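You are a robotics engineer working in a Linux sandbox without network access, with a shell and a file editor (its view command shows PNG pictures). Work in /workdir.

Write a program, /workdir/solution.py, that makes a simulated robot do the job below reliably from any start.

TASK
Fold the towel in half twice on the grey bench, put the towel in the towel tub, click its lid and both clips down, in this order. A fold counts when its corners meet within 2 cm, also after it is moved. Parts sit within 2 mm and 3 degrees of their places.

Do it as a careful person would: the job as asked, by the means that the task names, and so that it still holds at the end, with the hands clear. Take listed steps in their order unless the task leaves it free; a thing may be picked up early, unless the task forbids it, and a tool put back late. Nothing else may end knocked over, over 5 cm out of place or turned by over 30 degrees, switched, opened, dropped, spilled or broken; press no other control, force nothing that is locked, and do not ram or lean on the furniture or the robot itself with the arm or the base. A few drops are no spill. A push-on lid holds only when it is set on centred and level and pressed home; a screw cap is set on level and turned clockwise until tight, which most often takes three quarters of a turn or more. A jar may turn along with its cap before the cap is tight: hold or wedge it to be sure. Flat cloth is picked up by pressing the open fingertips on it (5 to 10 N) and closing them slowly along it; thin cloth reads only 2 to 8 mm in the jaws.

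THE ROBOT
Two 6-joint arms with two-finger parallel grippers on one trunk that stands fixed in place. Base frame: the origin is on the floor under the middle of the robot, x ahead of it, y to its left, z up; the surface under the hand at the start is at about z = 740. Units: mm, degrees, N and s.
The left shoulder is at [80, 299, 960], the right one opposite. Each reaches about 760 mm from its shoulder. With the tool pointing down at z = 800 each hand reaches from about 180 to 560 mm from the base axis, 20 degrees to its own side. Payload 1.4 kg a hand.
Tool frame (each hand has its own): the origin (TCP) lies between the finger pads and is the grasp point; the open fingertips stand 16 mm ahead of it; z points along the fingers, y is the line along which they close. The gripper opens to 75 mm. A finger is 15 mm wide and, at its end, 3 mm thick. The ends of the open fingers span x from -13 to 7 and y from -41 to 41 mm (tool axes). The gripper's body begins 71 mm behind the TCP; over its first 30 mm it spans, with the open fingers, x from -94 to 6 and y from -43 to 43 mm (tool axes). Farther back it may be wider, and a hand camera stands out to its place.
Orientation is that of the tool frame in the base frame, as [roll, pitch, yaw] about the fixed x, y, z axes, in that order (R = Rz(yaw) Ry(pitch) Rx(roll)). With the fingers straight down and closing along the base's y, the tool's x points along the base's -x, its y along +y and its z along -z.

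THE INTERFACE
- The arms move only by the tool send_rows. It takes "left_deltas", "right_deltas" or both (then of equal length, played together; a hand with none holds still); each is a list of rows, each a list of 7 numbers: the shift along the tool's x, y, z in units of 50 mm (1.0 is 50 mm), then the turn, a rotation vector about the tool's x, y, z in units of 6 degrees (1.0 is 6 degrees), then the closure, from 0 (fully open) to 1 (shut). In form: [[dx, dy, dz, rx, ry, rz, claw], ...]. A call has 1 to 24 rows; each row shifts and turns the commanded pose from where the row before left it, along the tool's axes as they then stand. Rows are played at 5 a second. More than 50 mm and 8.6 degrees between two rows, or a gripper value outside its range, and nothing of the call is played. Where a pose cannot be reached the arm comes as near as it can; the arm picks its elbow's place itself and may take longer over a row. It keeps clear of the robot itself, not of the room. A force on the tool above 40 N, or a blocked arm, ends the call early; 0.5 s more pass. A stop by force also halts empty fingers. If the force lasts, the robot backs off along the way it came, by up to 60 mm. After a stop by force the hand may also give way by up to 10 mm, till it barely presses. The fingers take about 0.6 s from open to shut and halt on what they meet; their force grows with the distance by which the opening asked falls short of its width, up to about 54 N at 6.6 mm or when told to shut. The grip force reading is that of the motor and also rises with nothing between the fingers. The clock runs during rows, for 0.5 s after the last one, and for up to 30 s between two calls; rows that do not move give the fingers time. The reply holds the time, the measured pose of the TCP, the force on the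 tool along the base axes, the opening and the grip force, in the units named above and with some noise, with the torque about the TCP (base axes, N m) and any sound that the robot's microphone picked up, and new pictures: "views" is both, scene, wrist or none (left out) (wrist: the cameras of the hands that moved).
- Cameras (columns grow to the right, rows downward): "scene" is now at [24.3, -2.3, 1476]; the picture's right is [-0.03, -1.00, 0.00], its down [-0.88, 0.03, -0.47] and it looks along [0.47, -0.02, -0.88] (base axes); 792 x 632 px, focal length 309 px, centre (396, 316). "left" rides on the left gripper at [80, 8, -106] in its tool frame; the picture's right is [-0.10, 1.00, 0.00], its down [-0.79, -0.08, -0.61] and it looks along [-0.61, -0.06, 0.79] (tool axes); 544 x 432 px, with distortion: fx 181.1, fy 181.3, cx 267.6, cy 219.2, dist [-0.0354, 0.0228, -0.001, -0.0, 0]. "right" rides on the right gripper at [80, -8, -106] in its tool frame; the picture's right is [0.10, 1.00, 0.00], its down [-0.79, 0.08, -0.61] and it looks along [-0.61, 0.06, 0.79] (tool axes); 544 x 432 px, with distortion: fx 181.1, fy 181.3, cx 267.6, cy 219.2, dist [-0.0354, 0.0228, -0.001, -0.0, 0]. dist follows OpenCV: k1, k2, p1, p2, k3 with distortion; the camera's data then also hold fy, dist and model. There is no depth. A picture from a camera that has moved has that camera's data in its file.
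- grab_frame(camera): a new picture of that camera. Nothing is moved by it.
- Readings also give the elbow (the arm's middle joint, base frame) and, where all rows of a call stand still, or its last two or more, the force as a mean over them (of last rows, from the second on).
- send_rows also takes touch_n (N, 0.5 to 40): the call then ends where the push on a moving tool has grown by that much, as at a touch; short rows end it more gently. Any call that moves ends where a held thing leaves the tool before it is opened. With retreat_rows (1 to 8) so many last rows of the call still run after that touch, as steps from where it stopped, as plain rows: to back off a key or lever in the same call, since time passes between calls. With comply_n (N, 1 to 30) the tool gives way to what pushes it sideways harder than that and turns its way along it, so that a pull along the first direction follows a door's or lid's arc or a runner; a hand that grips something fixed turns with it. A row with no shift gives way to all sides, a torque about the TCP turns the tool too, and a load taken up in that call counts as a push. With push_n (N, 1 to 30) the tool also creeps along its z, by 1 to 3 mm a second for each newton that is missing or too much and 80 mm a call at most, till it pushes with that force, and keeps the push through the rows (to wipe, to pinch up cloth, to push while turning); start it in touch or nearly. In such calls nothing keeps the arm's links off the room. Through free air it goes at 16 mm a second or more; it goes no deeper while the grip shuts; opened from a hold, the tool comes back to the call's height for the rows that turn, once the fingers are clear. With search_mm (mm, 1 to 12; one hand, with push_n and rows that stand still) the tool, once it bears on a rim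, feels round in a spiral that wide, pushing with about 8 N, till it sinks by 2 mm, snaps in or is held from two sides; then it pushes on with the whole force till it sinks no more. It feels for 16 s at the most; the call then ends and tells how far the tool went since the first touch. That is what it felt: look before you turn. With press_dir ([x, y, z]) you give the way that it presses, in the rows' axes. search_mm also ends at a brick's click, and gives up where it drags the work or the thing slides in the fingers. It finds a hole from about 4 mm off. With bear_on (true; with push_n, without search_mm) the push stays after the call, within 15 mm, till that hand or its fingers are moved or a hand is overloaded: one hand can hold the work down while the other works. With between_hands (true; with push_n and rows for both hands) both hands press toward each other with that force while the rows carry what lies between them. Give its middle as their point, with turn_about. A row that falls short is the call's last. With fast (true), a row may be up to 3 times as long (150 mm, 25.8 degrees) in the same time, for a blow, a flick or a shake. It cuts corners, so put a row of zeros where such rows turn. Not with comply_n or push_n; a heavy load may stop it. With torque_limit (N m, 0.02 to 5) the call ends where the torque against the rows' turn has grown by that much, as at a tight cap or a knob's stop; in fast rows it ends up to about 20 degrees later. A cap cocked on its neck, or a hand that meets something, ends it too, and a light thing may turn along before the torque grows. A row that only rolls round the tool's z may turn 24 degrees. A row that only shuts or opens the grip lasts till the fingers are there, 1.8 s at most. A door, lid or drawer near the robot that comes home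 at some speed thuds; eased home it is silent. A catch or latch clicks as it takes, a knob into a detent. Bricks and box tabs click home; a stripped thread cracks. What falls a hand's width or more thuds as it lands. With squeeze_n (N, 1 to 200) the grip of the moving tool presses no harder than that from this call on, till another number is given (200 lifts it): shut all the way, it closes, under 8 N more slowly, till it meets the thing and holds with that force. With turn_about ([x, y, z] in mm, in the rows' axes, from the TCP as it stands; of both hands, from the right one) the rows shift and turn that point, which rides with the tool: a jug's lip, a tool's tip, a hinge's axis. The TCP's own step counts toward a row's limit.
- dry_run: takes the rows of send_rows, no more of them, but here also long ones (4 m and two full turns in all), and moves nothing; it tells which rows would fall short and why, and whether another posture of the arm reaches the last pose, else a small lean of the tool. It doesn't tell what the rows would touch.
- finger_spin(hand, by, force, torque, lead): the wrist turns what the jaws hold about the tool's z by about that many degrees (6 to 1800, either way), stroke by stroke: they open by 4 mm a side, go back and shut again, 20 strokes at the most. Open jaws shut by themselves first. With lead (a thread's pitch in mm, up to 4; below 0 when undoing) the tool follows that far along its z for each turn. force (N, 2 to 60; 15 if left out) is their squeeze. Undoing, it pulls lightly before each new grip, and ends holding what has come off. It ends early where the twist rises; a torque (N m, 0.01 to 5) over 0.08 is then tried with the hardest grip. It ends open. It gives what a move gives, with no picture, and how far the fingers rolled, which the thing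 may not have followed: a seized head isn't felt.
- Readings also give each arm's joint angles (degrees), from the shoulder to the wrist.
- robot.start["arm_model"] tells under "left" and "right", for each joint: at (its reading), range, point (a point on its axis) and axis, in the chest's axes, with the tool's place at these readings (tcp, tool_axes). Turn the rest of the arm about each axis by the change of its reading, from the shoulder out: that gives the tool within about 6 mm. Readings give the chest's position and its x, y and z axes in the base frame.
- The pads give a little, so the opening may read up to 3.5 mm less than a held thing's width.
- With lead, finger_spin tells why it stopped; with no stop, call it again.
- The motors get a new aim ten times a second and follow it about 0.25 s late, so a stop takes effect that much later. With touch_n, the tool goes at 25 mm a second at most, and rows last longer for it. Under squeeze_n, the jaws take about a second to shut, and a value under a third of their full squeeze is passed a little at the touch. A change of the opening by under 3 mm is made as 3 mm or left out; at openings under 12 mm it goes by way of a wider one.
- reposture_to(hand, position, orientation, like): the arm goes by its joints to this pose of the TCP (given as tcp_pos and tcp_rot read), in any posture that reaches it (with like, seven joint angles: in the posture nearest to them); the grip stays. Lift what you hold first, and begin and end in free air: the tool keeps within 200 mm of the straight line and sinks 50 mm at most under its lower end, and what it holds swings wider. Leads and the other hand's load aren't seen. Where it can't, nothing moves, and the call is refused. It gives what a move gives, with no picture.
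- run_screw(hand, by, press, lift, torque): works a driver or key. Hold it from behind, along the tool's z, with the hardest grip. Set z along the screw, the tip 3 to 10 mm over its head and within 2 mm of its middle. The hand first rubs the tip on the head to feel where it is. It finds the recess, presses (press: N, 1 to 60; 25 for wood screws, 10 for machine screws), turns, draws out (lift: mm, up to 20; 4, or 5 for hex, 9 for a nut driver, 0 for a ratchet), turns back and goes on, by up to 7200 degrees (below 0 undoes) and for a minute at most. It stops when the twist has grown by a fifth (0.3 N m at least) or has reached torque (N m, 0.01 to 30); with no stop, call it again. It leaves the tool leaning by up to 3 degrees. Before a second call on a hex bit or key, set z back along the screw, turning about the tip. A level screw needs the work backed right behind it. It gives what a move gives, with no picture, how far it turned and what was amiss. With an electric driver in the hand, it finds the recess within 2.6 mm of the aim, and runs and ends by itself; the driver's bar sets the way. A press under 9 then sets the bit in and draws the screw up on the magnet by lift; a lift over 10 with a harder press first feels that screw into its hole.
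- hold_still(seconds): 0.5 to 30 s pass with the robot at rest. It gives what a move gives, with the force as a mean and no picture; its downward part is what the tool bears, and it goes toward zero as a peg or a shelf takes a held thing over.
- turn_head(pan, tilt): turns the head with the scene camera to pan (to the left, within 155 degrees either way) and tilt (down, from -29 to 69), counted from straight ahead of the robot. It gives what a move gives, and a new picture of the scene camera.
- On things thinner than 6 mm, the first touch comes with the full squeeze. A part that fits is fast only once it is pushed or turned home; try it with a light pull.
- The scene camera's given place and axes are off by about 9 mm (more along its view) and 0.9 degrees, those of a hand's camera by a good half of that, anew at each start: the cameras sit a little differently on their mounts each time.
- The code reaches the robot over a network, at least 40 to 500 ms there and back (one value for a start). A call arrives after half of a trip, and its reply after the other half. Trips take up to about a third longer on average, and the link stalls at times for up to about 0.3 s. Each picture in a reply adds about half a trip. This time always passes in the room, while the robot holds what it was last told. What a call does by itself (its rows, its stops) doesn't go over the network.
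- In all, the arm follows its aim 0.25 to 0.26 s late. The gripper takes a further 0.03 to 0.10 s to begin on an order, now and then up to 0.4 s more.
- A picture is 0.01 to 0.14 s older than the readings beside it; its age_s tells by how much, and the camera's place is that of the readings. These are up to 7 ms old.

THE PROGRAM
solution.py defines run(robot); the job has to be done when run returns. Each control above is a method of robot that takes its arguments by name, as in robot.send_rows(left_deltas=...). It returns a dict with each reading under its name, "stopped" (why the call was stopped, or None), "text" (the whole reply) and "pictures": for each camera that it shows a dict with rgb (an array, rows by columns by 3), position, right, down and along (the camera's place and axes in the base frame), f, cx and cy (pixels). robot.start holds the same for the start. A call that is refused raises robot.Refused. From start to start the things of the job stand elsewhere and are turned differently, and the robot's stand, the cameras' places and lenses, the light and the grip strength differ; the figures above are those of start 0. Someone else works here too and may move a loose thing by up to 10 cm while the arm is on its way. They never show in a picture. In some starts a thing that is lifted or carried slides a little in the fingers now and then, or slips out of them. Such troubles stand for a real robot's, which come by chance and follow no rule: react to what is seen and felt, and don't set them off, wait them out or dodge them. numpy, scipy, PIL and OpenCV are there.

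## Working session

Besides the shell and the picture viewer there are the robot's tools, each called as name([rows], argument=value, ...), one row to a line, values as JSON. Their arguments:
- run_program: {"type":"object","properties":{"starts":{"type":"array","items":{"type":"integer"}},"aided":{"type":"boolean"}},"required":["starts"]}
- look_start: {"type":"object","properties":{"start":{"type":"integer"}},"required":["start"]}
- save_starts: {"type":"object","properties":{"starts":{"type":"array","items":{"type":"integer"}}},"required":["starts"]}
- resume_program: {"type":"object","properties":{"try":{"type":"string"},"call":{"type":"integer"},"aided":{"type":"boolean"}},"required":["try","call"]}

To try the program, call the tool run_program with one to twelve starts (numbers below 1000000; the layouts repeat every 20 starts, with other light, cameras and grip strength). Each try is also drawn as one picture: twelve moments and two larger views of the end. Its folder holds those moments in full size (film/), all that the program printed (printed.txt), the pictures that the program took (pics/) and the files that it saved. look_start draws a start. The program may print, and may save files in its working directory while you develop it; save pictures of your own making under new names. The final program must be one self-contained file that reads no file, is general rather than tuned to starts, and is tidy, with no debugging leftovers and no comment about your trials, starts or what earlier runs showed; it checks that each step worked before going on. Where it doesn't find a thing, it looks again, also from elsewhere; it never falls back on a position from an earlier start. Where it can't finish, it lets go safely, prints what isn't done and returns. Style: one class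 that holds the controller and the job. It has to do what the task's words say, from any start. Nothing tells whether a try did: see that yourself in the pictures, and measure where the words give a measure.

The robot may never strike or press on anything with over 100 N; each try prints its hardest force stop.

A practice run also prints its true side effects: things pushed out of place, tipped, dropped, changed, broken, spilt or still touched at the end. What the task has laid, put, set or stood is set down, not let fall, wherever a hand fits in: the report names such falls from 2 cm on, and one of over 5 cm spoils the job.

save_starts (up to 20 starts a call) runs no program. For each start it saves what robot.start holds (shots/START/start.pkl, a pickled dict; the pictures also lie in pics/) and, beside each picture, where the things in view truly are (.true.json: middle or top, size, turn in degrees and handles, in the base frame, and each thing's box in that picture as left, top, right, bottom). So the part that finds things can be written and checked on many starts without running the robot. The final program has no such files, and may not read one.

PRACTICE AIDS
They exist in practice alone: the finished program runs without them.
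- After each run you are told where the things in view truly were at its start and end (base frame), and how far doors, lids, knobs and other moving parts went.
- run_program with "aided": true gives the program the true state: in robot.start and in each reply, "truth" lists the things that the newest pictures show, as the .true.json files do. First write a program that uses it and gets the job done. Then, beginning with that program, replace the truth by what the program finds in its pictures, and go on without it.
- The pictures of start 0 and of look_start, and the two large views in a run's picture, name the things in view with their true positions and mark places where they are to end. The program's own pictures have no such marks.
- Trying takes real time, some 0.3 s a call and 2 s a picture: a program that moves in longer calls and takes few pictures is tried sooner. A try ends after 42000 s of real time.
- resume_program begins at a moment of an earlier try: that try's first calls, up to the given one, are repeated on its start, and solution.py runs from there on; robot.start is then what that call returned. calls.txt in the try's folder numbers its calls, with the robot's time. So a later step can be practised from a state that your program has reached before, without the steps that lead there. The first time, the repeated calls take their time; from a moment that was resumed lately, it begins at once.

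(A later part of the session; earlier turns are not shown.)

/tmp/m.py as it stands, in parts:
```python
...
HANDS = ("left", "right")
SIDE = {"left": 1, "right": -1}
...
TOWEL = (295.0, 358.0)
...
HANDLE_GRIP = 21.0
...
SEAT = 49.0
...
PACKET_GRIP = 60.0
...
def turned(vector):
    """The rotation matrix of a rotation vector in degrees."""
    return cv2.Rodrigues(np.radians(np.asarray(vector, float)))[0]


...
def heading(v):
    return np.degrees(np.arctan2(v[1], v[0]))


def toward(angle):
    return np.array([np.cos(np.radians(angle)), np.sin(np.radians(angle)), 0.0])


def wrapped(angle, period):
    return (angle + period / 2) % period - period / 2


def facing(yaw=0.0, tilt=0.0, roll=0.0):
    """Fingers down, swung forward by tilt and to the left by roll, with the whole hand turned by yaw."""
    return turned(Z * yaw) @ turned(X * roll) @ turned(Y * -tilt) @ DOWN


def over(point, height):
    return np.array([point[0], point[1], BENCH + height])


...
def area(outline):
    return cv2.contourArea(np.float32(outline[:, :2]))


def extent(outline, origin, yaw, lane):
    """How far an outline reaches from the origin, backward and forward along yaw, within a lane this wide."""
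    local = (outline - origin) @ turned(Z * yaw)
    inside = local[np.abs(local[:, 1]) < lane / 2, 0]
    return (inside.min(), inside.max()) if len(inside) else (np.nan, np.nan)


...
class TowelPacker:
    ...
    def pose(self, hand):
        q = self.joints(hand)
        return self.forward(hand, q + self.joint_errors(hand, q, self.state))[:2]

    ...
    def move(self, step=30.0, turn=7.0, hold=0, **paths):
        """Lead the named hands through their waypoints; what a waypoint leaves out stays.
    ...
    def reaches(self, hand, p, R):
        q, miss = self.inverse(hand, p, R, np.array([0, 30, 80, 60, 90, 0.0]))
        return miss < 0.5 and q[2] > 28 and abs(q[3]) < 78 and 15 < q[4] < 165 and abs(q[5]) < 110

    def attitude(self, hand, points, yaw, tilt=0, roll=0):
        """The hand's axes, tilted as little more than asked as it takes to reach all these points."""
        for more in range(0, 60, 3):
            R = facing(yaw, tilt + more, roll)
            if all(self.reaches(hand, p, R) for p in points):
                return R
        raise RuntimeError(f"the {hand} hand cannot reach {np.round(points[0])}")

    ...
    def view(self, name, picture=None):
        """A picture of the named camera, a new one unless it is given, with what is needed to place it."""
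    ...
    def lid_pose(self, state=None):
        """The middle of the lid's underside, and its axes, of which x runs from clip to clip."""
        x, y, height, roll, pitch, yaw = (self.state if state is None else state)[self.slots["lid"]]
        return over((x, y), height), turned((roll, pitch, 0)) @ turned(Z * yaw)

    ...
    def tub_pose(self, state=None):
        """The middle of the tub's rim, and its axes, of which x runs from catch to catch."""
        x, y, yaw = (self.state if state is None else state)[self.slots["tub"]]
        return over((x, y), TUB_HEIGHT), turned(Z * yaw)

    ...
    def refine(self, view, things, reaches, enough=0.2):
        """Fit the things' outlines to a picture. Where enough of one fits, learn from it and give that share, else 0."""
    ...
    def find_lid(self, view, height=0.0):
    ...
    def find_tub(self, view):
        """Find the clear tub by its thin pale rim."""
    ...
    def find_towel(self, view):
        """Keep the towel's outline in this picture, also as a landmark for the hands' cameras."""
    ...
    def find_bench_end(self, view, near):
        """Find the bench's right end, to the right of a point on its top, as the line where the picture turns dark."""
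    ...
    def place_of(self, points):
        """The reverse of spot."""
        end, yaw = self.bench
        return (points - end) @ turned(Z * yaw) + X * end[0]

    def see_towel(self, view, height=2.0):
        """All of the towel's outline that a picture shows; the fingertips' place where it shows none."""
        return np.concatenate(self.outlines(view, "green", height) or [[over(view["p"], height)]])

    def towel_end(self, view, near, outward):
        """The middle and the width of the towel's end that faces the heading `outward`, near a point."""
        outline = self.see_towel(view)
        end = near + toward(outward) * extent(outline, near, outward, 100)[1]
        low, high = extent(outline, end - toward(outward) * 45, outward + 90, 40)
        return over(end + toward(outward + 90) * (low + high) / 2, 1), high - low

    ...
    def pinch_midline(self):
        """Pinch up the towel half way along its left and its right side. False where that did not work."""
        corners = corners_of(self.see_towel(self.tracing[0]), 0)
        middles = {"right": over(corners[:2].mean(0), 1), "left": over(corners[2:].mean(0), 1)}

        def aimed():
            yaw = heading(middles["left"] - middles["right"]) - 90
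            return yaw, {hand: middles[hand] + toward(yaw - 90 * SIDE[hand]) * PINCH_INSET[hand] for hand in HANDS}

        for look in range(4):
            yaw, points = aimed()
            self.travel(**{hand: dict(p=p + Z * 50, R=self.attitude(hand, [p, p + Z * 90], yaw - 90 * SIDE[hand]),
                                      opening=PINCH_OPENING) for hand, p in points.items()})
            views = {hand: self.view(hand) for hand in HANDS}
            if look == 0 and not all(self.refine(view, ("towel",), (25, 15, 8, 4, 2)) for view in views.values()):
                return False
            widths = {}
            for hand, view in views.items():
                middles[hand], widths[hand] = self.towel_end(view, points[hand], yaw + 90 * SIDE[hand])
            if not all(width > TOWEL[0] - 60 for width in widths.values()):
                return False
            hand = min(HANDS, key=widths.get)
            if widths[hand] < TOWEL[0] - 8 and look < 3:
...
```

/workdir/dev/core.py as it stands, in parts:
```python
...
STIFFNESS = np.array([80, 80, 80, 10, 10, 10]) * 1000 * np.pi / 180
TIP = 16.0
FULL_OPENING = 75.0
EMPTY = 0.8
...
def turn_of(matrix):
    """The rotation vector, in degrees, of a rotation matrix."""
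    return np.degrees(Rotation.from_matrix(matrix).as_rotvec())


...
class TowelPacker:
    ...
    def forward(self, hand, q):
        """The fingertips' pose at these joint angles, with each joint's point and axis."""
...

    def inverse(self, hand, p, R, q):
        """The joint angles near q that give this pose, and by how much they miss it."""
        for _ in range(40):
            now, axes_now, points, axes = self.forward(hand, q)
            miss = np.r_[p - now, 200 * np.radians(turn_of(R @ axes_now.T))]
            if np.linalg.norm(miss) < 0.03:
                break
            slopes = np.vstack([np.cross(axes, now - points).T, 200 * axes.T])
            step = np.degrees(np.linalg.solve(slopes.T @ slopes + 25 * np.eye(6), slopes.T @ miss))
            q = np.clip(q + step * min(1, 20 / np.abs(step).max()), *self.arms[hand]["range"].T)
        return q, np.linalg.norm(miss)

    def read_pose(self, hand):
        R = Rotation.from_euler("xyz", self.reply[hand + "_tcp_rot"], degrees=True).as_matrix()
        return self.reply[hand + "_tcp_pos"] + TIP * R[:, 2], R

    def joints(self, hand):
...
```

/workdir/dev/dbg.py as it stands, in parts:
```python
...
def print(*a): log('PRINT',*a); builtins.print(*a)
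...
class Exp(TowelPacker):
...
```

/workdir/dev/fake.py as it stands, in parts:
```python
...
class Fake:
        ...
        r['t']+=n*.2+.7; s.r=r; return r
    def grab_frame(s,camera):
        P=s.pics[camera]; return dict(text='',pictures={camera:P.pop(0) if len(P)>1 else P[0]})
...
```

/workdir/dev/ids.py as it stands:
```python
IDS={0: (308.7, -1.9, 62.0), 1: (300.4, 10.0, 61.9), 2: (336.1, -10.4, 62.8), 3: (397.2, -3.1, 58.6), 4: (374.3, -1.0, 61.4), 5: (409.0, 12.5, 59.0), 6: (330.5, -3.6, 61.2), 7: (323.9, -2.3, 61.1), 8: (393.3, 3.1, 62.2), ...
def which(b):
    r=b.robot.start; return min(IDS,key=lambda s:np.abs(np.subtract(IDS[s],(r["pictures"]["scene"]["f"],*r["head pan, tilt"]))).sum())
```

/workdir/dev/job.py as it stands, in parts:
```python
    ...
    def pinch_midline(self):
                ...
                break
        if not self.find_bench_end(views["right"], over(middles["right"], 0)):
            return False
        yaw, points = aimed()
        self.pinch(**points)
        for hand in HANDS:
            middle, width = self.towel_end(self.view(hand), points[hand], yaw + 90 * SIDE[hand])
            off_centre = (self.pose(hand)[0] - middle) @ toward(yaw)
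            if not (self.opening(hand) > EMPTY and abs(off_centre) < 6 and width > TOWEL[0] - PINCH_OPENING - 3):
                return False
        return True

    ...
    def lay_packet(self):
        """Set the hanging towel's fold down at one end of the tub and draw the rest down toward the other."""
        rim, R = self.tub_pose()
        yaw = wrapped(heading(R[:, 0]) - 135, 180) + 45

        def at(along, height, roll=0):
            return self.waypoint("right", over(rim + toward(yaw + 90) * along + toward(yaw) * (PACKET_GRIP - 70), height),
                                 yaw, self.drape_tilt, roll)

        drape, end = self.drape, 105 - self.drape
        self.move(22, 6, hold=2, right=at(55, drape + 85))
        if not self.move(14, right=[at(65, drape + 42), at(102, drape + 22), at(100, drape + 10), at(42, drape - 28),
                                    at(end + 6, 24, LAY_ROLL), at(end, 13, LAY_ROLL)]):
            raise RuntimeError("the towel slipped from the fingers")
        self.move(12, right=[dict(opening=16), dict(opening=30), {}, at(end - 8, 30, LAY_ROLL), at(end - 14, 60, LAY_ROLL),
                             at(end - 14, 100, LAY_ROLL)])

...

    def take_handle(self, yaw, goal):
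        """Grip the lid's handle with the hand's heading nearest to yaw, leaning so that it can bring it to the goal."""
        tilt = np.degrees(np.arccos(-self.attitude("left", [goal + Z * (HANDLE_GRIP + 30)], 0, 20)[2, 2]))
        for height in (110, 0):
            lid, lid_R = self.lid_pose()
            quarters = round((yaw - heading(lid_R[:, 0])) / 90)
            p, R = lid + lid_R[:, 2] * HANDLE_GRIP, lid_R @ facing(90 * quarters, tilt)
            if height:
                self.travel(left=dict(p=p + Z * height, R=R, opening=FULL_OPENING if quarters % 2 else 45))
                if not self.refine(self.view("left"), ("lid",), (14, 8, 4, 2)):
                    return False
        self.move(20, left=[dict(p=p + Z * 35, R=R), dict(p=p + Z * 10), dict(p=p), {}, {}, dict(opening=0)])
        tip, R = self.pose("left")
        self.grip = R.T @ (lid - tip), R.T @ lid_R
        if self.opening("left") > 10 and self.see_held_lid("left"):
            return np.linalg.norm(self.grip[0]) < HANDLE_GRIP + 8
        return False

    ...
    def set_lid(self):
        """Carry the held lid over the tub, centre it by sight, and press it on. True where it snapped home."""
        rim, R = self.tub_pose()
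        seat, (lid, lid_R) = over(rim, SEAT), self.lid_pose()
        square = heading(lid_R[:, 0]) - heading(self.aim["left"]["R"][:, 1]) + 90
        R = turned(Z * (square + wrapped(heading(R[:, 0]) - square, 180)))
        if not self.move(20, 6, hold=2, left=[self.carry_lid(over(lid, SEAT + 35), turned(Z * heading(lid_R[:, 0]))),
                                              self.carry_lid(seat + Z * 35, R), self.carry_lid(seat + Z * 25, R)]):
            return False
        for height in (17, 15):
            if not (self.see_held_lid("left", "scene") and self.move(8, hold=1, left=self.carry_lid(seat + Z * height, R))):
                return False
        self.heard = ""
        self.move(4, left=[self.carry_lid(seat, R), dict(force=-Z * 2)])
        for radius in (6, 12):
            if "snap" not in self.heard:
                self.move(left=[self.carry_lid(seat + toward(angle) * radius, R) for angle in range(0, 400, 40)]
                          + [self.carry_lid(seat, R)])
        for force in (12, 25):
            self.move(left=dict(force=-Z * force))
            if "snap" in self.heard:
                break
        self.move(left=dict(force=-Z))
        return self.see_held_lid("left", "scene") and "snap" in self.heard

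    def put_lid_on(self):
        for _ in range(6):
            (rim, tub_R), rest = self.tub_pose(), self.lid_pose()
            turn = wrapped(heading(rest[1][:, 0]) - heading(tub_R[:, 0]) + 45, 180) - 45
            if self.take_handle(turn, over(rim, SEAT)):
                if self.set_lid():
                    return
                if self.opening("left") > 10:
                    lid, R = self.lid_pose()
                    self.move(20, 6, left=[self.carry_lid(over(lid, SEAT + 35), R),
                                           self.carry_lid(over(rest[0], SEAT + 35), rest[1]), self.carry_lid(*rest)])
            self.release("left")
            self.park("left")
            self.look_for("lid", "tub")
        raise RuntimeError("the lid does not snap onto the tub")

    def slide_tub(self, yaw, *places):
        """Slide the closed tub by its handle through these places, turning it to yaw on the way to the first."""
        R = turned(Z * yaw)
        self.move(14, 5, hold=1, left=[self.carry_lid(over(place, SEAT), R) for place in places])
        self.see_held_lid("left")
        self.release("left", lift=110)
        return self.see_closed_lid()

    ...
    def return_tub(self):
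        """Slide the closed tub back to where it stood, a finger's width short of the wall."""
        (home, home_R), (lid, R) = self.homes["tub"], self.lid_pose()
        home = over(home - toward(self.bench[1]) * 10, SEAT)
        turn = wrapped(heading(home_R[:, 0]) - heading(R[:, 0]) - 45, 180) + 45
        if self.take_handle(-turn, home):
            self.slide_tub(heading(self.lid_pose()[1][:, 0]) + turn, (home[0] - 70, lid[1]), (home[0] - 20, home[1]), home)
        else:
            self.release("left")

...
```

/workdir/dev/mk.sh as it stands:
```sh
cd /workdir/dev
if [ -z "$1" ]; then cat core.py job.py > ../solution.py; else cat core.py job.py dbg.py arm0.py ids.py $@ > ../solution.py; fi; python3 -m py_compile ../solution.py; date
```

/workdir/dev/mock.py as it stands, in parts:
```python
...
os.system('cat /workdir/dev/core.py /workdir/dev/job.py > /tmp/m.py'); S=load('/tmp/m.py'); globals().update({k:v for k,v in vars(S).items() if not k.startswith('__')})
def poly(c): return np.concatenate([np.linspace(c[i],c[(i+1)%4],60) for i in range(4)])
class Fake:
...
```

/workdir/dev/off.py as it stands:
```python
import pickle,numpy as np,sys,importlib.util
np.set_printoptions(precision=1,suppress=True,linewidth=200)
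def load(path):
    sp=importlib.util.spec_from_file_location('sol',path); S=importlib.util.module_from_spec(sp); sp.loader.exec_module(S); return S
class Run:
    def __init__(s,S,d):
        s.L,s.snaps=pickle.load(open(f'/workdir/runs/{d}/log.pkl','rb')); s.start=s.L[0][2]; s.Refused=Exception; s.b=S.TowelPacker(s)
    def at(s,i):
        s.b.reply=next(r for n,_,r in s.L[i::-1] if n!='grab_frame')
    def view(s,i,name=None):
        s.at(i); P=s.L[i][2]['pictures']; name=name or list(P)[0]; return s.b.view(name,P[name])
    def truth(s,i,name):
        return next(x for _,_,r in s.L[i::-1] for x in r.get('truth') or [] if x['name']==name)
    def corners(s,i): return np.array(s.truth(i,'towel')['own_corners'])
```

```bash
cd /workdir/dev; cat > ed.py <<'E'
class Ed:
    def __init__(s,f): s.f='/workdir/dev/'+f; s.s=open(s.f).read()
    def rep(s,a,b,n=1):
        assert a in s.s,a
        s.s=s.s.replace(a,b,n); return s
    def cut(s,a,b,new=''):
        i=s.s.index(a); j=s.s.index(b,i+1) if b else len(s.s); s.s=s.s[:i]+new+s.s[j:]; return s
    def save(s): open(s.f,'w').write(s.s)
E
python3 - <<'E'
from ed import Ed
e=Ed('core.py')
e.cut('    def inverse','    def read_pose','''    def inverse(self, hand, p, R, q):
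        """The joint angles near q that give this pose, and by how much they miss it; the hand's lean gives way first."""
        low, high = np.maximum(self.arms[hand]["range"][:, 0] + 3, LEAST_BEND), self.arms[hand]["range"][:, 1] - 3
        for _ in range(40):
            now, axes_now, points, axes = self.forward(hand, q)
            miss = np.r_[p - now, 70 * np.radians(turn_of(R @ axes_now.T))]
            slopes = np.vstack([np.cross(axes, now - points).T, 70 * axes.T])
            for _ in range(2):
                step = np.degrees(np.linalg.solve(slopes.T @ slopes + 9 * np.eye(6), slopes.T @ miss))
                slopes[:, ((q <= low) & (step < 0)) | ((q >= high) & (step > 0))] = 0
            if np.abs(step).max() < 0.005:
                break
            q = np.clip(q + step * min(1, 20 / np.abs(step).max()), low, high)
        return q, np.linalg.norm(miss)

''').rep('TIP = 16.0\n','LEAST_BEND = (-180, -180, 22, -180, 10, -180)\nTIP = 16.0\n').save()
Ed('mock.py').rep('def poly','S.STIFFNESS=S.STIFFNESS*1e3\ndef poly').rep('d<150','d<130').rep('>22:','>30:').save()
E
time python3 mock.py 2>&1 | cut -c1-420
```

```text
0 t184 home [-11.   0.] 0 ['lay_packet: T*[380. -65.] tilt 15/14', 'set_lid: lid [ -0.   0. -51.] -0']
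1 t183 home [-10.   0.] 0 ['lay_packet: T*[380. -40.] tilt 15/14', 'set_lid: lid [  0.  -0. -51.] -0']
2 t182 home [-10.   0.] -0 ['lay_packet: T*[ 380. -114.] tilt 15/14', 'take_handle: stand left [278.5 180.7 886. ]', 'set_lid: stand left [278.5 180.7 792.8]', 'set_lid: lid [ -0.   0. -51.] -0']
3 t186 home [-11.   0.] 0 ['lay_packet: T*[ 399. -138.] tilt 15/14', 'set_lid: lid [ -0.   0. -51.] -0']
4 t183 home [-13.   1.] -0 ['lay_packet: T*[ 380. -125.] tilt 15/14', 'set_lid: lid [ -0.   0. -51.] -0']
5 t198 home [-13.  -0.] 0 ['lay_packet: T*[390. -30.] tilt 15/31', 'set_lid: lid [ -0.   0. -51.] -0']
6 t192 home [-12.   1.] -0 ['lay_packet: T*[ 380. -108.] tilt 15/28', 'set_lid: lid [ -0.   0. -51.] -0']
7 t193 home [-13.   1.] -0 ['lay_packet: T*[ 380. -126.] tilt 15/28', 'set_lid: lid [ -0.   0. -51.] -0']
8 t196 home [-10.  -0.] 0 ['lay_packet: T*[380. -73.] tilt 15/28', 'set_lid: lid [ -0.   0. -51.] -0']
9 t188 home [-14.  -0.] 0 ['lay_packet: T*[394. -30.] tilt 15/14', 'set_lid: lid [  0.  -0. -51.] -0']
10 t183 home [-10.  -0.] 0 ['lay_packet: T*[ 380. -133.] tilt 15/14', 'set_lid: lid [ -0.   0. -51.] -0']
11 t194 home [-12.   0.] -0 ['lay_packet: T*[ 397. -102.] tilt 15/34', 'set_lid: lid [ -0.   0. -51.] -0']
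12 t185 home [-10.  -0.] 0 ['lay_packet: T*[380. -65.] tilt 15/14', 'set_lid: lid [ -0.   0. -51.] -0']
13 t196 home [-14.  -0.] 0 ['lay_packet: T*[397. -30.] tilt 15/34', 'set_lid: lid [ -0.   0. -51.] -0']
14 t194 home [-13.   1.] -0 ['lay_packet: T*[390. -71.] tilt 15/31', 'set_lid: lid [ -0.   0. -51.] -0']
15 t196 home [-14.   0.] -0 ['lay_packet: T*[439. -97.] tilt 15/52', 'set_lid: lid [ -0.   0. -51.] -0']
16 t183 home [-10.  -0.] 0 ['lay_packet: T*[380. -65.] tilt 15/14', 'set_lid: lid [ -0.   0. -51.] -0']
17 t185 home [-13.   1.] -0 ['lay_packet: T*[ 380. -138.] tilt 15/14', 'set_lid: lid [ -0.   0. -51.] -0']
18 t190 home [-14.  -1.] 1 ['lay_packet: T*[400. -30.] tilt 15/14', 'set_lid: lid [  0.  -0. -51.] -0']
19 t184 home [-13.   1.] -0 ['lay_packet: T*[ 380. -145.] tilt 15/14', 'set_lid: lid [ -0.   0. -51.] -0']
real	1m3.223s
user	1m3.288s
sys	0m0.096s
```

```bash
cd /workdir/dev; python3 - <<'E'
from ed import Ed
e=Ed('job.py')
e.cut('''        yaw = wrapped(heading(R[:, 0]) - 135, 180) + 45
''','        drape, end =','''        lengthwise = wrapped(heading(R[:, 0]) - 45, 180) + 45
        side = 1 if lengthwise > 45 else -1
        yaw = lengthwise - 90 * side

        def at(along, height, roll=0):
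            p = over(rim + toward(lengthwise) * along + toward(yaw) * (PACKET_GRIP - 70), height)
            choices = [facing(yaw, self.drape_tilt, side * angle) for angle in np.arange(roll, 50, 5)]
            return dict(p=p, R=next((R for R in choices if self.reaches("right", p, R)), choices[-1]))

''')
e.rep('''    def take_handle(self, yaw, goal):
        """Grip the lid's handle with the hand's heading nearest to yaw, leaning so that it can bring it to the goal."""
        tilt = np.degrees(np.arccos(-self.attitude("left", [goal + Z * (HANDLE_GRIP + 30)], 0, 20)[2, 2]))
''','''    def lid_turn(self, R):
        """The turn, mostly none or a quarter to the left, that brings the lid in line with these axes."""
        return wrapped(heading(R[:, 0]) - heading(self.lid_pose()[1][:, 0]) - 45, 180) + 45

    def take_handle(self, yaw, goal, goal_R):
        """Grip the lid's handle with the hand's heading nearest to yaw, tilted so that it can bring it to the goal."""
        there = self.attitude("left", [over(goal, SEAT + HANDLE_GRIP + 30)], yaw + self.lid_turn(goal_R), 20)
        tilt = np.degrees(np.arccos(-there[2, 2]))
''')
e.cut('        square = heading','        if not self.move(20, 6','        R = turned(Z * (heading(lid_R[:, 0]) + self.lid_turn(R)))\n')
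e.cut('            (rim, tub_R), rest =','                if self.set_lid','''            rest = self.lid_pose()
            if self.take_handle(-90, *self.tub_pose()):
''')
e.cut('        (home, home_R), (lid, R) =','            self.slide_tub(heading','''        (home, R), lid = self.homes["tub"], self.lid_pose()[0]
        home, turn = home - toward(self.bench[1]) * 10, self.lid_turn(R)
        if self.take_handle(-turn, home, R):
''')
e.save()
E
python3 mock.py 2>&1 | cut -c1-300 | sed "s/'set_lid: lid.*//"; cat > v1.py <<'E'
def variant(b):
    global OVERHANG
    Exp.EXTRA={'take_packet':['right'],'lay_packet':['right'],'fold_strip':['right']}
    OVERHANG={1:26,7:26,13:26,18:26,9:38,17:38}.get(which(b),32)
E
sh mk.sh v1.py; cat > smoke.py <<'E'
# runs the real perception on recorded pictures with the kinematic stand-in, to catch errors in the vision code
import sys; a=sys.argv[1]; sys.argv=['x',a,sys.argv[2]]; exec(open('/workdir/dev/fake.py').read().replace("    def grab_frame","    def turn_head(s,**k): return dict(s.r)\n    def grab_frame"))
E
python3 smoke.py ../runs/012_start0 400 | grep -v ^reach | cut -c1-150 | (head -24; echo ...; tail -8)
```

```text
0 t187 home [-11.   0.] 0 ['lay_packet: T*[380. -65.] tilt 15/14', 
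1 t186 home [-10.   0.] -0 ['lay_packet: T*[380. -40.] tilt 15/14', 
2 t185 home [-10.   0.] -0 ['lay_packet: T*[ 380. -114.] tilt 15/14', 
3 t189 home [-11.   0.] 0 ['lay_packet: T*[ 399. -138.] tilt 15/14', 
4 t186 home [-13.   1.] -0 ['lay_packet: T*[ 380. -125.] tilt 15/14', 
5 t198 home [-13.  -0.] 0 ['lay_packet: T*[390. -30.] tilt 15/14', 
6 t193 home [-12.   1.] -0 ['lay_packet: T*[ 380. -108.] tilt 15/14', 
7 t194 home [-13.   1.] -0 ['lay_packet: T*[ 380. -126.] tilt 15/14', 
8 t196 home [-10.  -0.] 0 ['lay_packet: T*[380. -73.] tilt 15/14', 
9 t192 home [-14.  -0.] 0 ['lay_packet: T*[394. -30.] tilt 15/14', 
10 t186 home [-10.  -0.] -0 ['lay_packet: T*[ 380. -133.] tilt 15/14', 
11 t194 home [-12.   0.] -0 ['lay_packet: T*[ 397. -102.] tilt 15/14', 
12 t189 home [-10.   0.] -0 ['lay_packet: T*[380. -65.] tilt 15/14', 
13 t196 home [-14.  -0.] 0 ['lay_packet: T*[397. -30.] tilt 15/14', 
14 t194 home [-13.   1.] -0 ['lay_packet: T*[390. -71.] tilt 15/14', 
15 t196 home [-14.   0.] -0 ['lay_packet: T*[439. -97.] tilt 15/14', 
16 t187 home [-10.   0.] -0 ['lay_packet: T*[380. -65.] tilt 15/14', 
17 t188 home [-13.   1.] -0 ['lay_packet: T*[ 380. -138.] tilt 15/14', 
18 t193 home [-14.  -1.] 1 ['lay_packet: T*[400. -30.] tilt 15/14', 
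19 t187 home [-13.   1.] -0 ['lay_packet: T*[ 380. -145.] tilt 15/14', 
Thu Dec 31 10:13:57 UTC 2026
Stopped: cannot pinch up the middle of the towel. Not done: fold the towel once, fold it again, put it in the tub, click the lid on, click both clips 
#1 t4 r1 park  l(260 560 240) e0 o75.0 r(260 -560 240) e0 o75.0 | d 280 295 353 351 x456 c0(247 -282 743) c3(243 71 741) top 764 tub(608 284 769 -103 
    refine (scene (lid) 0.81)(347 236 -0.00 0.00 0.00 96)
    refine (scene (tub) 0.61)(616 293 78)
    refine (left (lid towel) 0.74)(343 231 0.00 -0.00 0.00 96)
    refine (right (lid towel) 0.92)(343 231 0.00 -0.00 0.00 96)
#3 t9 r3 pinch_midline  l(393 38 51) e0 o40.0 r(393 -240 51) e0 o40.0 | 
    refine (left (towel) 0.23)
    refine (right (towel) 0)
#6 t11 r3 release  l(393 38 131) e0 o55.0 r(393 -240 131) e0 o55.0 | 
#7 t16 r3 park  l(260 560 240) e0 o55.0 r(260 -560 240) e0 o55.0 | 
#9 t21 r3 pinch_midline  l(421 -133 51) e0 o40.0 r(425 -76 51) e0 o40.0 | 
    refine (left (towel) 0)
#12 t24 r4 release  l(421 -133 131) e0 o55.0 r(425 -76 131) e0 o55.0 | 
#13 t29 r4 park  l(260 560 240) e0 o55.0 r(260 -560 240) e0 o55.0 | 
#15 t34 r4 pinch_midline  l(391 -151 51) e0 o40.0 r(400 -251 51) e0 o40.0 | 
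    refine (left (towel) 0)
#18 t36 r4 release  l(390 -151 131) e1 o55.0 r(400 -251 131) e0 o55.0 | 
#19 t41 r5 park  l(260 560 240) e0 o55.0 r(260 -560 240) e0 o55.0 | 
#21 t47 r5 pinch_midline  l(391 -151 51) e0 o40.0 r(400 -251 51) e0 o40.0 | 
    refine (left (towel) 0)
#24 t49 r5 release  l(390 -151 131) e1 o55.0 r(400 -251 131) e0 o55.0 | 
#25 t54 r5 park  l(260 560 240) e0 o55.0 r(260 -560 240) e0 o55.0 | 
#27 t59 r6 pinch_midline  l(391 -151 51) e0 o40.0 r(400 -251 51) e0 o40.0 | 
...
```

```bash
cd /workdir/dev; python3 - <<'E'
from ed import Ed
e=Ed('job.py')
e.rep('''"left": over(corners[2:].mean(0), 1)}

''','''"left": over(corners[2:].mean(0), 1)}
        if area(corners) < 0.75 * TOWEL[0] * TOWEL[1]:
            return False

''').rep('(25, 15, 8, 4, 2)) for view','(25, 15, 8, 4, 2), 0.15) for view').save()
E
sh mk.sh v1.py; cat core.py job.py > /tmp/m.py; cat > b5.py <<'E'
from off import *
import cv2,time
S=load('/tmp/m.py'); globals().update({k:v for k,v in vars(S).items() if k!='print' and not k.startswith('__')})
for s in (0,20,16,12,4,32,24,6):
    r=Run(S,f'012_start{s}'); b=r.b
    V=[r.view(0,h) for h in HANDS]; v=r.view(2); b.find_lid(v); b.find_tub(v); b.find_towel(v)
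    for w in V: b.refine(w,('lid','towel'),(40,25,15,8,4,2))
    G=[i for i,x in enumerate(r.L) if x[0]=='grab_frame']
    o=['%.2f'%b.refine(r.view(i),('towel',),(25,15,8,4,2)) for i in G[1:3]]
    for i in G[3:9]:
        w=r.view(i); h=w['name']; p=b.pose(h)[0]; t=r.corners(i); yaw=heading(t[2]+t[3]-t[0]-t[1])-90
        m,wd=b.towel_end(w,p-X*93*(i>=G[7]),yaw+90*SIDE[h]); o.append('%s %.0f %.1f'%(h[0],wd,(p-m)@toward(yaw)))
        if i==G[4]: b.find_bench_end(w,over(m,0)); o.append('edge %.1f'%(t[:2,1].mean()-b.place_of(m)[1]-r.truth(0,'grey bench')['top'][1]+640))
    if s in(0,20):
        w=r.view(21); p=b.pose('right')[0]; ol=b.see_towel(w); o.append(str(np.round([extent(ol,p,90,60),extent(ol,p-Y*10,0,30)]).tolist()))
    print(s,' | '.join(o))
E
python3 b5.py
```

```text
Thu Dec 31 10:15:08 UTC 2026
0 0.52 | 0.40 | l 299 -3.4 | r 297 -4.8 | edge -13.6 | r 260 -1.1 | l 263 -0.7 | l 151 89.8 | r 148 91.0 | [[-267.0, 18.0], [-79.0, 79.0]]
20 0.52 | 0.40 | l 300 -1.8 | r 297 -2.3 | edge -14.1 | r 264 -0.7 | l 265 -0.6 | l 149 91.6 | r 149 93.8 | [[-260.0, 15.0], [-84.0, 79.0]]
16 0.54 | 0.37 | l 301 -3.6 | r 297 -1.9 | edge -13.8 | r 263 -1.0 | l 267 0.4 | l 151 84.3 | r 148 94.2
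12 0.48 | 0.45 | l 299 -6.9 | r 300 2.1 | edge -13.6 | r 246 2.2 | l 251 -1.5 | l 156 67.2 | r 147 85.7
4 0.50 | 0.42 | l 297 -4.6 | r 294 -1.3 | edge -12.1 | r 262 -1.0 | l 267 -11.1 | l 151 82.1 | r 148 92.4
32 0.50 | 0.43 | l 297 -8.2 | r 298 4.9 | edge -12.9 | r 262 12.1 | l 265 -10.5 | l 146 82.3 | r 162 98.5
24 0.52 | 0.40 | l 301 -4.7 | r 294 -0.2 | edge -13.2 | r 260 -0.6 | l 267 -0.5 | l 149 88.5 | r 147 89.8
6 0.61 | 0.45 | l 297 -5.4 | r 294 -1.8 | edge -13.1 | r 262 -0.5 | l 262 -2.1 | l 141 86.7 | r 149 89.6
```

```bash
cd /workdir/dev; sed -i 's/width > TOWEL\[0\] - PINCH_OPENING - 3)/width > TOWEL[0] - PINCH_OPENING)/' job.py; sh mk.sh v1.py
```

```text
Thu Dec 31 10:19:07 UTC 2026
```

run_program(starts=[0,1,2,7,12,15,17,18], aided=true)

```text
start 0: the program ran to its end; ended at 259 s after 115 calls; force stops 0; side effects: none; picture: runs/013_start0/film.png
truly, at the start (base frame, mm): towel middle [389.0, -105.0, 742.0], its own corners [[247.0, -282.0, 743.0], [527.0, -281.0, 741.0], [538.0, 70.0, 741.0], [243.0, 71.0, 741.0]], 95% lying open; grey bench top [469.0, 350.0, 740.0], turned -90.0 degrees; towel tub top [608.0, 284.0, 744.0], turned -103.0 degrees; towel tub middle [608.0, 284.0, 769.0], turned -103.0 degrees; blue tub lid middle [340.0, 230.0, 758.0], turned 95.0 degrees; right tub clip middle [328.0, 362.0, 754.0], turned to 99.8 degrees (shut 0.0, open 100.0); left tub clip middle [352.0, 98.0, 754.0], turned to 99.8 degrees (shut 0.0, open 100.0); crumpled t-shirt middle [372.0, 545.0, 770.0], its own corners (two of the hem, then the upper outer ends) [[295.0, 565.0, 742.0], [361.0, 516.0, 744.0], [360.0, 459.0, 741.0], [317.0, 634.0, 741.0]], the middle of its top edge [471.0, 520.0, 749.0], 18% lying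 open
truly, at the end (base frame, mm): grey bench top [469.0, 350.0, 740.0], turned -90.0 degrees; towel tub middle [601.0, 275.0, 769.0], turned -104.0 degrees; blue tub lid middle [601.0, 275.0, 808.0], turned 76.0 degrees; crumpled t-shirt middle [372.0, 545.0, 770.0], its own corners (two of the hem, then the upper outer ends) [[295.0, 565.0, 742.0], [361.0, 516.0, 744.0], [360.0, 459.0, 741.0], [317.0, 634.0, 741.0]], the middle of its top edge [471.0, 520.0, 749.0], 18% lying open; folded orange t-shirt middle [372.0, 835.0, 771.0], turned -89.0 degrees; folded orange t-shirt middle [381.0, 828.0, 750.0], turned -91.0 degrees; right tub clip middle [629.0, 392.0, 785.0], turned to -0.0 degrees (shut 0.0, open 100.0)
truly, parts that move: right tub clip turns from 0 (shut) to 100 (open) degrees: 99.8 at the start, -0 to 99.8 on the way, -0 at the end; left tub clip turns from 0 (shut) to 100 (open) degrees: 99.8 at the start, -0 to 99.8 on the way, -0 at the end
The towel lies folded in the tub, and the lid and both clips are down.

start 1: the program ran to its end; ended at 311 s after 142 calls; force stops 0; side effects: none; picture: runs/013_start1/film.png
truly, at the start (base frame, mm): towel middle [389.0, -105.0, 742.0], its own corners [[247.0, -282.0, 743.0], [527.0, -281.0, 741.0], [538.0, 70.0, 741.0], [243.0, 71.0, 741.0]], 95% lying open; grey bench top [469.0, 350.0, 740.0], turned -90.0 degrees; towel tub top [600.0, 241.0, 744.0], turned -95.0 degrees; towel tub middle [600.0, 241.0, 769.0], turned -95.0 degrees; blue tub lid middle [337.0, 254.0, 758.0], turned -92.0 degrees; right tub clip middle [333.0, 121.0, 754.0], turned to 99.9 degrees (shut 0.0, open 100.0); left tub clip middle [340.0, 386.0, 754.0], turned to 99.9 degrees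 (shut 0.0, open 100.0); crumpled t-shirt middle [372.0, 545.0, 770.0], its own corners (two of the hem, then the upper outer ends) [[295.0, 565.0, 742.0], [361.0, 516.0, 744.0], [360.0, 459.0, 741.0], [317.0, 634.0, 741.0]], the middle of its top edge [471.0, 520.0, 749.0], 18% lying open
truly, at the end (base frame, mm): grey bench top [469.0, 350.0, 740.0], turned -90.0 degrees; towel tub middle [593.0, 232.0, 769.0], turned -95.0 degrees; blue tub lid middle [593.0, 232.0, 808.0], turned -96.0 degrees; crumpled t-shirt middle [372.0, 545.0, 770.0], its own corners (two of the hem, then the upper outer ends) [[295.0, 565.0, 742.0], [361.0, 516.0, 744.0], [360.0, 459.0, 741.0], [317.0, 634.0, 741.0]], the middle of its top edge [471.0, 520.0, 749.0], 18% lying open; folded orange t-shirt middle [372.0, 835.0, 771.0], turned -89.0 degrees; folded orange t-shirt middle [381.0, 828.0, 750.0], turned -91.0 degrees; left tub clip middle [604.0, 352.0, 785.0], turned to -0.0 degrees (shut 0.0, open 100.0)
truly, parts that move: right tub clip turns from 0 (shut) to 100 (open) degrees: 99.9 at the start, -0 to 99.9 on the way, -0 at the end; left tub clip turns from 0 (shut) to 100 (open) degrees: 99.9 at the start, -0 to 99.9 on the way, -0 at the end
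The towel lies folded in the tub, and the lid and both clips are down.

start 2: the program ran to its end; ended at 212 s after 106 calls; force stops 0; side effects: none; picture: runs/013_start2/film.png
truly, at the start (base frame, mm): towel middle [339.0, -205.0, 742.0], its own corners [[197.0, -382.0, 743.0], [477.0, -381.0, 741.0], [488.0, -30.0, 741.0], [193.0, -29.0, 741.0]], 95% lying open; grey bench top [419.0, 250.0, 740.0], turned -90.0 degrees; towel tub top [569.0, 120.0, 744.0], turned 92.0 degrees; towel tub middle [569.0, 120.0, 769.0], turned 92.0 degrees; blue tub lid middle [284.0, 181.0, 758.0], turned -87.0 degrees; crumpled t-shirt middle [322.0, 445.0, 770.0], its own corners (two of the hem, then the upper outer ends) [[245.0, 465.0, 742.0], [311.0, 416.0, 744.0], [310.0, 359.0, 741.0], [267.0, 534.0, 741.0]], the middle of its top edge [421.0, 420.0, 749.0], 18% lying open; left tub clip middle [278.0, 313.0, 754.0], turned to 99.9 degrees (shut 0.0, open 100.0); right tub clip middle [290.0, 49.0, 754.0], turned to 99.9 degrees (shut 0.0, open 100.0); folded orange t-shirt middle [322.0, 735.0, 771.0], turned -89.0 degrees; folded orange t-shirt middle [331.0, 728.0, 750.0], turned -91.0 degrees
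truly, at the end (base frame, mm): grey bench top [419.0, 250.0, 740.0], turned -90.0 degrees; towel tub middle [558.0, 106.0, 769.0], turned 91.0 degrees; blue tub lid middle [558.0, 106.0, 808.0], turned -89.0 degrees; crumpled t-shirt middle [322.0, 445.0, 770.0], its own corners (two of the hem, then the upper outer ends) [[245.0, 465.0, 742.0], [311.0, 416.0, 744.0], [310.0, 359.0, 741.0], [267.0, 534.0, 741.0]], the middle of its top edge [421.0, 420.0, 749.0], 18% lying open; folded orange t-shirt middle [322.0, 735.0, 771.0], turned -89.0 degrees; folded orange t-shirt middle [331.0, 728.0, 750.0], turned -91.0 degrees
truly, parts that move: left tub clip turns from 0 (shut) to 100 (open) degrees: 99.9 at the start, -0 to 99.9 on the way, -0 at the end; right tub clip turns from 0 (shut) to 100 (open) degrees: 99.9 at the start, -0 to 99.9 on the way, -0 at the end
The towel lies folded in the tub, and the lid and both clips are down.

start 7: the program ran to its end; ended at 273 s after 121 calls; force stops 0; side effects: none; picture: runs/013_start7/film.png
truly, at the start (base frame, mm): towel middle [389.0, -155.0, 742.0], its own corners [[247.0, -332.0, 743.0], [527.0, -331.0, 741.0], [538.0, 20.0, 741.0], [243.0, 21.0, 741.0]], 95% lying open; grey bench top [469.0, 300.0, 740.0], turned -90.0 degrees; towel tub top [595.0, 138.0, 744.0], turned -3.0 degrees; towel tub middle [595.0, 138.0, 769.0], turned -3.0 degrees; blue tub lid middle [339.0, 156.0, 758.0], turned -94.0 degrees; right tub clip middle [331.0, 24.0, 754.0], turned to 99.9 degrees (shut 0.0, open 100.0); left tub clip middle [347.0, 289.0, 754.0], turned to 99.9 degrees (shut 0.0, open 100.0); crumpled t-shirt middle [372.0, 495.0, 770.0], its own corners (two of the hem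, then the upper outer ends) [[295.0, 515.0, 742.0], [361.0, 466.0, 744.0], [360.0, 409.0, 741.0], [317.0, 584.0, 741.0]], the middle of its top edge [471.0, 470.0, 749.0], 18% lying open
truly, at the end (base frame, mm): grey bench top [469.0, 300.0, 740.0], turned -90.0 degrees; towel tub middle [577.0, 135.0, 769.0], turned -4.0 degrees; blue tub lid middle [577.0, 135.0, 808.0], turned -4.0 degrees; crumpled t-shirt middle [372.0, 495.0, 770.0], its own corners (two of the hem, then the upper outer ends) [[295.0, 515.0, 742.0], [361.0, 466.0, 744.0], [360.0, 409.0, 741.0], [317.0, 584.0, 741.0]], the middle of its top edge [471.0, 470.0, 749.0], 18% lying open; folded orange t-shirt middle [372.0, 785.0, 771.0], turned -89.0 degrees; folded orange t-shirt middle [381.0, 778.0, 750.0], turned -91.0 degrees
truly, parts that move: right tub clip turns from 0 (shut) to 100 (open) degrees: 99.9 at the start, -0 to 99.9 on the way, -0 at the end; left tub clip turns from 0 (shut) to 100 (open) degrees: 99.9 at the start, -0 to 99.9 on the way, -0 at the end
The towel lies folded in the tub, and the lid and both clips are down.

start 12: the program ran to its end; ended at 212 s after 104 calls; force stops 0; side effects: none; picture: runs/013_start12/film.png
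truly, at the start (base frame, mm): towel middle [360.0, -105.0, 742.0], its own corners [[204.0, -270.0, 743.0], [483.0, -292.0, 741.0], [522.0, 57.0, 741.0], [228.0, 82.0, 741.0]], 94% lying open; grey bench top [469.0, 350.0, 740.0], turned -90.0 degrees; towel tub top [602.0, 313.0, 744.0], turned -81.0 degrees; towel tub middle [602.0, 313.0, 769.0], turned -81.0 degrees; blue tub lid middle [350.0, 229.0, 758.0], turned -92.0 degrees; left tub clip middle [355.0, 362.0, 754.0], turned to 99.9 degrees (shut 0.0, open 100.0); right tub clip middle [345.0, 97.0, 754.0], turned to 99.9 degrees (shut 0.0, open 100.0); crumpled t-shirt middle [372.0, 545.0, 770.0], its own corners (two of the hem, then the upper outer ends) [[295.0, 565.0, 742.0], [361.0, 516.0, 744.0], [360.0, 459.0, 741.0], [317.0, 634.0, 741.0]], the middle of its top edge [471.0, 520.0, 749.0], 18% lying open
truly, at the end (base frame, mm): grey bench top [469.0, 350.0, 740.0], turned -90.0 degrees; towel tub top [585.0, 314.0, 744.0], turned -81.0 degrees; towel tub middle [585.0, 314.0, 769.0], turned -81.0 degrees; blue tub lid middle [585.0, 314.0, 808.0], turned -81.0 degrees; crumpled t-shirt middle [372.0, 545.0, 770.0], its own corners (two of the hem, then the upper outer ends) [[295.0, 565.0, 742.0], [361.0, 516.0, 744.0], [360.0, 459.0, 741.0], [317.0, 634.0, 741.0]], the middle of its top edge [471.0, 520.0, 749.0], 18% lying open; folded orange t-shirt middle [372.0, 835.0, 771.0], turned -89.0 degrees; folded orange t-shirt middle [381.0, 828.0, 750.0], turned -91.0 degrees; left tub clip middle [567.0, 433.0, 785.0], turned to -0.0 degrees (shut 0.0, open 100.0)
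truly, parts that move: left tub clip turns from 0 (shut) to 100 (open) degrees: 99.9 at the start, -0 to 99.9 on the way, -0 at the end; right tub clip turns from 0 (shut) to 100 (open) degrees: 99.9 at the start, -0 to 99.9 on the way, -0 at the end
The towel lies folded in the tub, and the lid and both clips are down.

start 15: the program ran to its end; ended at 246 s after 100 calls; force stops 0; side effects: none; picture: runs/013_start15/film.png
truly, at the start (base frame, mm): towel middle [518.0, -155.0, 742.0], its own corners [[375.0, -332.0, 743.0], [656.0, -332.0, 741.0], [667.0, 20.0, 741.0], [372.0, 21.0, 741.0]], 94% lying open; grey bench top [569.0, 300.0, 740.0], turned -90.0 degrees; towel tub top [696.0, 251.0, 744.0], turned 6.0 degrees; towel tub middle [696.0, 251.0, 769.0], turned 6.0 degrees; blue tub lid middle [429.0, 185.0, 758.0], turned -84.0 degrees; left tub clip middle [416.0, 316.0, 754.0], turned to 99.9 degrees (shut 0.0, open 100.0); right tub clip middle [442.0, 53.0, 754.0], turned to 99.9 degrees (shut 0.0, open 100.0); crumpled t-shirt middle [472.0, 495.0, 770.0], its own corners (two of the hem, then the upper outer ends) [[395.0, 515.0, 742.0], [461.0, 466.0, 744.0], [460.0, 409.0, 741.0], [417.0, 584.0, 741.0]], the middle of its top edge [571.0, 470.0, 749.0], 18% lying open
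truly, at the end (base frame, mm): towel middle [446.0, -296.0, 741.0], its own corners [[372.0, -369.0, 716.0], [375.0, -365.0, 715.0], [383.0, -382.0, 737.0], [379.0, -375.0, 719.0]], 25% lying open; grey bench top [569.0, 300.0, 740.0], turned -90.0 degrees; towel tub top [699.0, 255.0, 744.0], turned 7.0 degrees; towel tub middle [699.0, 255.0, 769.0], turned 7.0 degrees; blue tub lid middle [429.0, 185.0, 758.0], turned -84.0 degrees; crumpled t-shirt middle [472.0, 495.0, 770.0], its own corners (two of the hem, then the upper outer ends) [[395.0, 515.0, 742.0], [461.0, 466.0, 744.0], [460.0, 409.0, 741.0], [417.0, 584.0, 741.0]], the middle of its top edge [571.0, 470.0, 749.0], 18% lying open; left tub clip middle [416.0, 316.0, 754.0], turned to 99.9 degrees (shut 0.0, open 100.0); folded orange t-shirt middle [472.0, 785.0, 771.0], turned -89.0 degrees; folded orange t-shirt middle [481.0, 778.0, 750.0], turned -91.0 degrees
truly, parts that move: left tub clip turns from 0 (shut) to 100 (open) degrees: 99.9 at the start, 99.9 to 99.9 on the way, 99.9 at the end; right tub clip turns from 0 (shut) to 100 (open) degrees: 99.9 at the start, 99.9 to 99.9 on the way, 99.9 at the end
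Stopped: cannot grip the tub. Not done: put it in the tub, click the lid on, click both clips down, slide the tub back.

start 17: the program ran to its end; ended at 167 s after 73 calls; force stops 0; side effects: none; picture: runs/013_start17/film.png
truly, at the start (base frame, mm): towel middle [428.0, -167.0, 742.0], its own corners [[268.0, -328.0, 743.0], [547.0, -357.0, 741.0], [594.0, -9.0, 741.0], [301.0, 23.0, 741.0]], 94% lying open; grey bench top [469.0, 250.0, 740.0], turned -90.0 degrees; towel tub top [607.0, 186.0, 744.0], turned -84.0 degrees; towel tub middle [607.0, 186.0, 769.0], turned -84.0 degrees; blue tub lid middle [346.0, 156.0, 758.0], turned -89.0 degrees; crumpled t-shirt middle [372.0, 445.0, 770.0], its own corners (two of the hem, then the upper outer ends) [[295.0, 465.0, 742.0], [361.0, 416.0, 744.0], [360.0, 359.0, 741.0], [317.0, 534.0, 741.0]], the middle of its top edge [471.0, 420.0, 749.0], 18% lying open; right tub clip middle [349.0, 23.0, 754.0], turned to 99.9 degrees (shut 0.0, open 100.0); left tub clip middle [343.0, 288.0, 754.0], turned to 99.9 degrees (shut 0.0, open 100.0); folded orange t-shirt middle [372.0, 735.0, 771.0], turned -89.0 degrees; folded orange t-shirt middle [381.0, 728.0, 750.0], turned -91.0 degrees
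truly, at the end (base frame, mm): towel middle [389.0, -179.0, 760.0], its own corners [[328.0, -192.0, 750.0], [323.0, -138.0, 749.0], [330.0, -267.0, 742.0], [322.0, -264.0, 744.0]], 25% lying open; grey bench top [469.0, 250.0, 740.0], turned -90.0 degrees; towel tub top [393.0, -133.0, 744.0], turned -88.0 degrees; towel tub middle [393.0, -133.0, 769.0], turned -88.0 degrees; blue tub lid middle [346.0, 156.0, 758.0], turned -89.0 degrees; crumpled t-shirt middle [372.0, 445.0, 770.0], its own corners (two of the hem, then the upper outer ends) [[295.0, 465.0, 742.0], [361.0, 416.0, 744.0], [360.0, 359.0, 741.0], [317.0, 534.0, 741.0]], the middle of its top edge [471.0, 420.0, 749.0], 18% lying open; folded orange t-shirt middle [372.0, 735.0, 771.0], turned -89.0 degrees; folded orange t-shirt middle [381.0, 728.0, 750.0], turned -91.0 degrees; left tub clip middle [343.0, 288.0, 754.0], turned to 99.9 degrees (shut 0.0, open 100.0)
truly, parts that move: right tub clip turns from 0 (shut) to 100 (open) degrees: 99.9 at the start, 99.9 to 99.9 on the way, 99.9 at the end; left tub clip turns from 0 (shut) to 100 (open) degrees: 99.9 at the start, 99.9 to 99.9 on the way, 99.9 at the end
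Stopped: the towel does not lie inside the tub. Not done: put it in the tub, click the lid on, click both clips down, slide the tub back.

start 18: the program ran to its end; ended at 166 s after 70 calls; force stops 0; side effects: none; picture: runs/013_start18/film.png
truly, at the start (base frame, mm): towel middle [460.0, -4.0, 742.0], its own corners [[305.0, -170.0, 743.0], [585.0, -190.0, 741.0], [621.0, 160.0, 741.0], [327.0, 182.0, 741.0]], 94% lying open; grey bench top [519.0, 450.0, 740.0], turned -90.0 degrees; towel tub middle [646.0, 409.0, 769.0], turned -101.0 degrees; blue tub lid middle [390.0, 349.0, 758.0], turned -89.0 degrees; right tub clip middle [392.0, 216.0, 754.0], turned to 99.9 degrees (shut 0.0, open 100.0); left tub clip middle [388.0, 482.0, 754.0], turned to 99.9 degrees (shut 0.0, open 100.0)
truly, at the end (base frame, mm): towel middle [403.0, -134.0, 744.0], its own corners [[330.0, -222.0, 742.0], [336.0, -218.0, 738.0], [343.0, -218.0, 757.0], [336.0, -228.0, 746.0]], 27% lying open; grey bench top [519.0, 450.0, 740.0], turned -90.0 degrees; towel tub top [644.0, 407.0, 744.0], turned -101.0 degrees; towel tub middle [644.0, 407.0, 769.0], turned -101.0 degrees; blue tub lid middle [390.0, 349.0, 758.0], turned -89.0 degrees; left tub clip middle [388.0, 482.0, 754.0], turned to 99.9 degrees (shut 0.0, open 100.0); crumpled t-shirt middle [422.0, 645.0, 770.0], its own corners (two of the hem, then the upper outer ends) [[345.0, 665.0, 742.0], [411.0, 616.0, 744.0], [410.0, 559.0, 741.0], [367.0, 734.0, 741.0]], the middle of its top edge [521.0, 620.0, 749.0], 18% lying open; right tub clip middle [392.0, 216.0, 754.0], turned to 99.9 degrees (shut 0.0, open 100.0)
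truly, parts that move: right tub clip turns from 0 (shut) to 100 (open) degrees: 99.9 at the start, 99.9 to 99.9 on the way, 99.9 at the end; left tub clip turns from 0 (shut) to 100 (open) degrees: 99.9 at the start, 99.9 to 99.9 on the way, 99.9 at the end
Stopped: cannot grip the tub. Not done: put it in the tub, click the lid on, click both clips down, slide the tub back.
```

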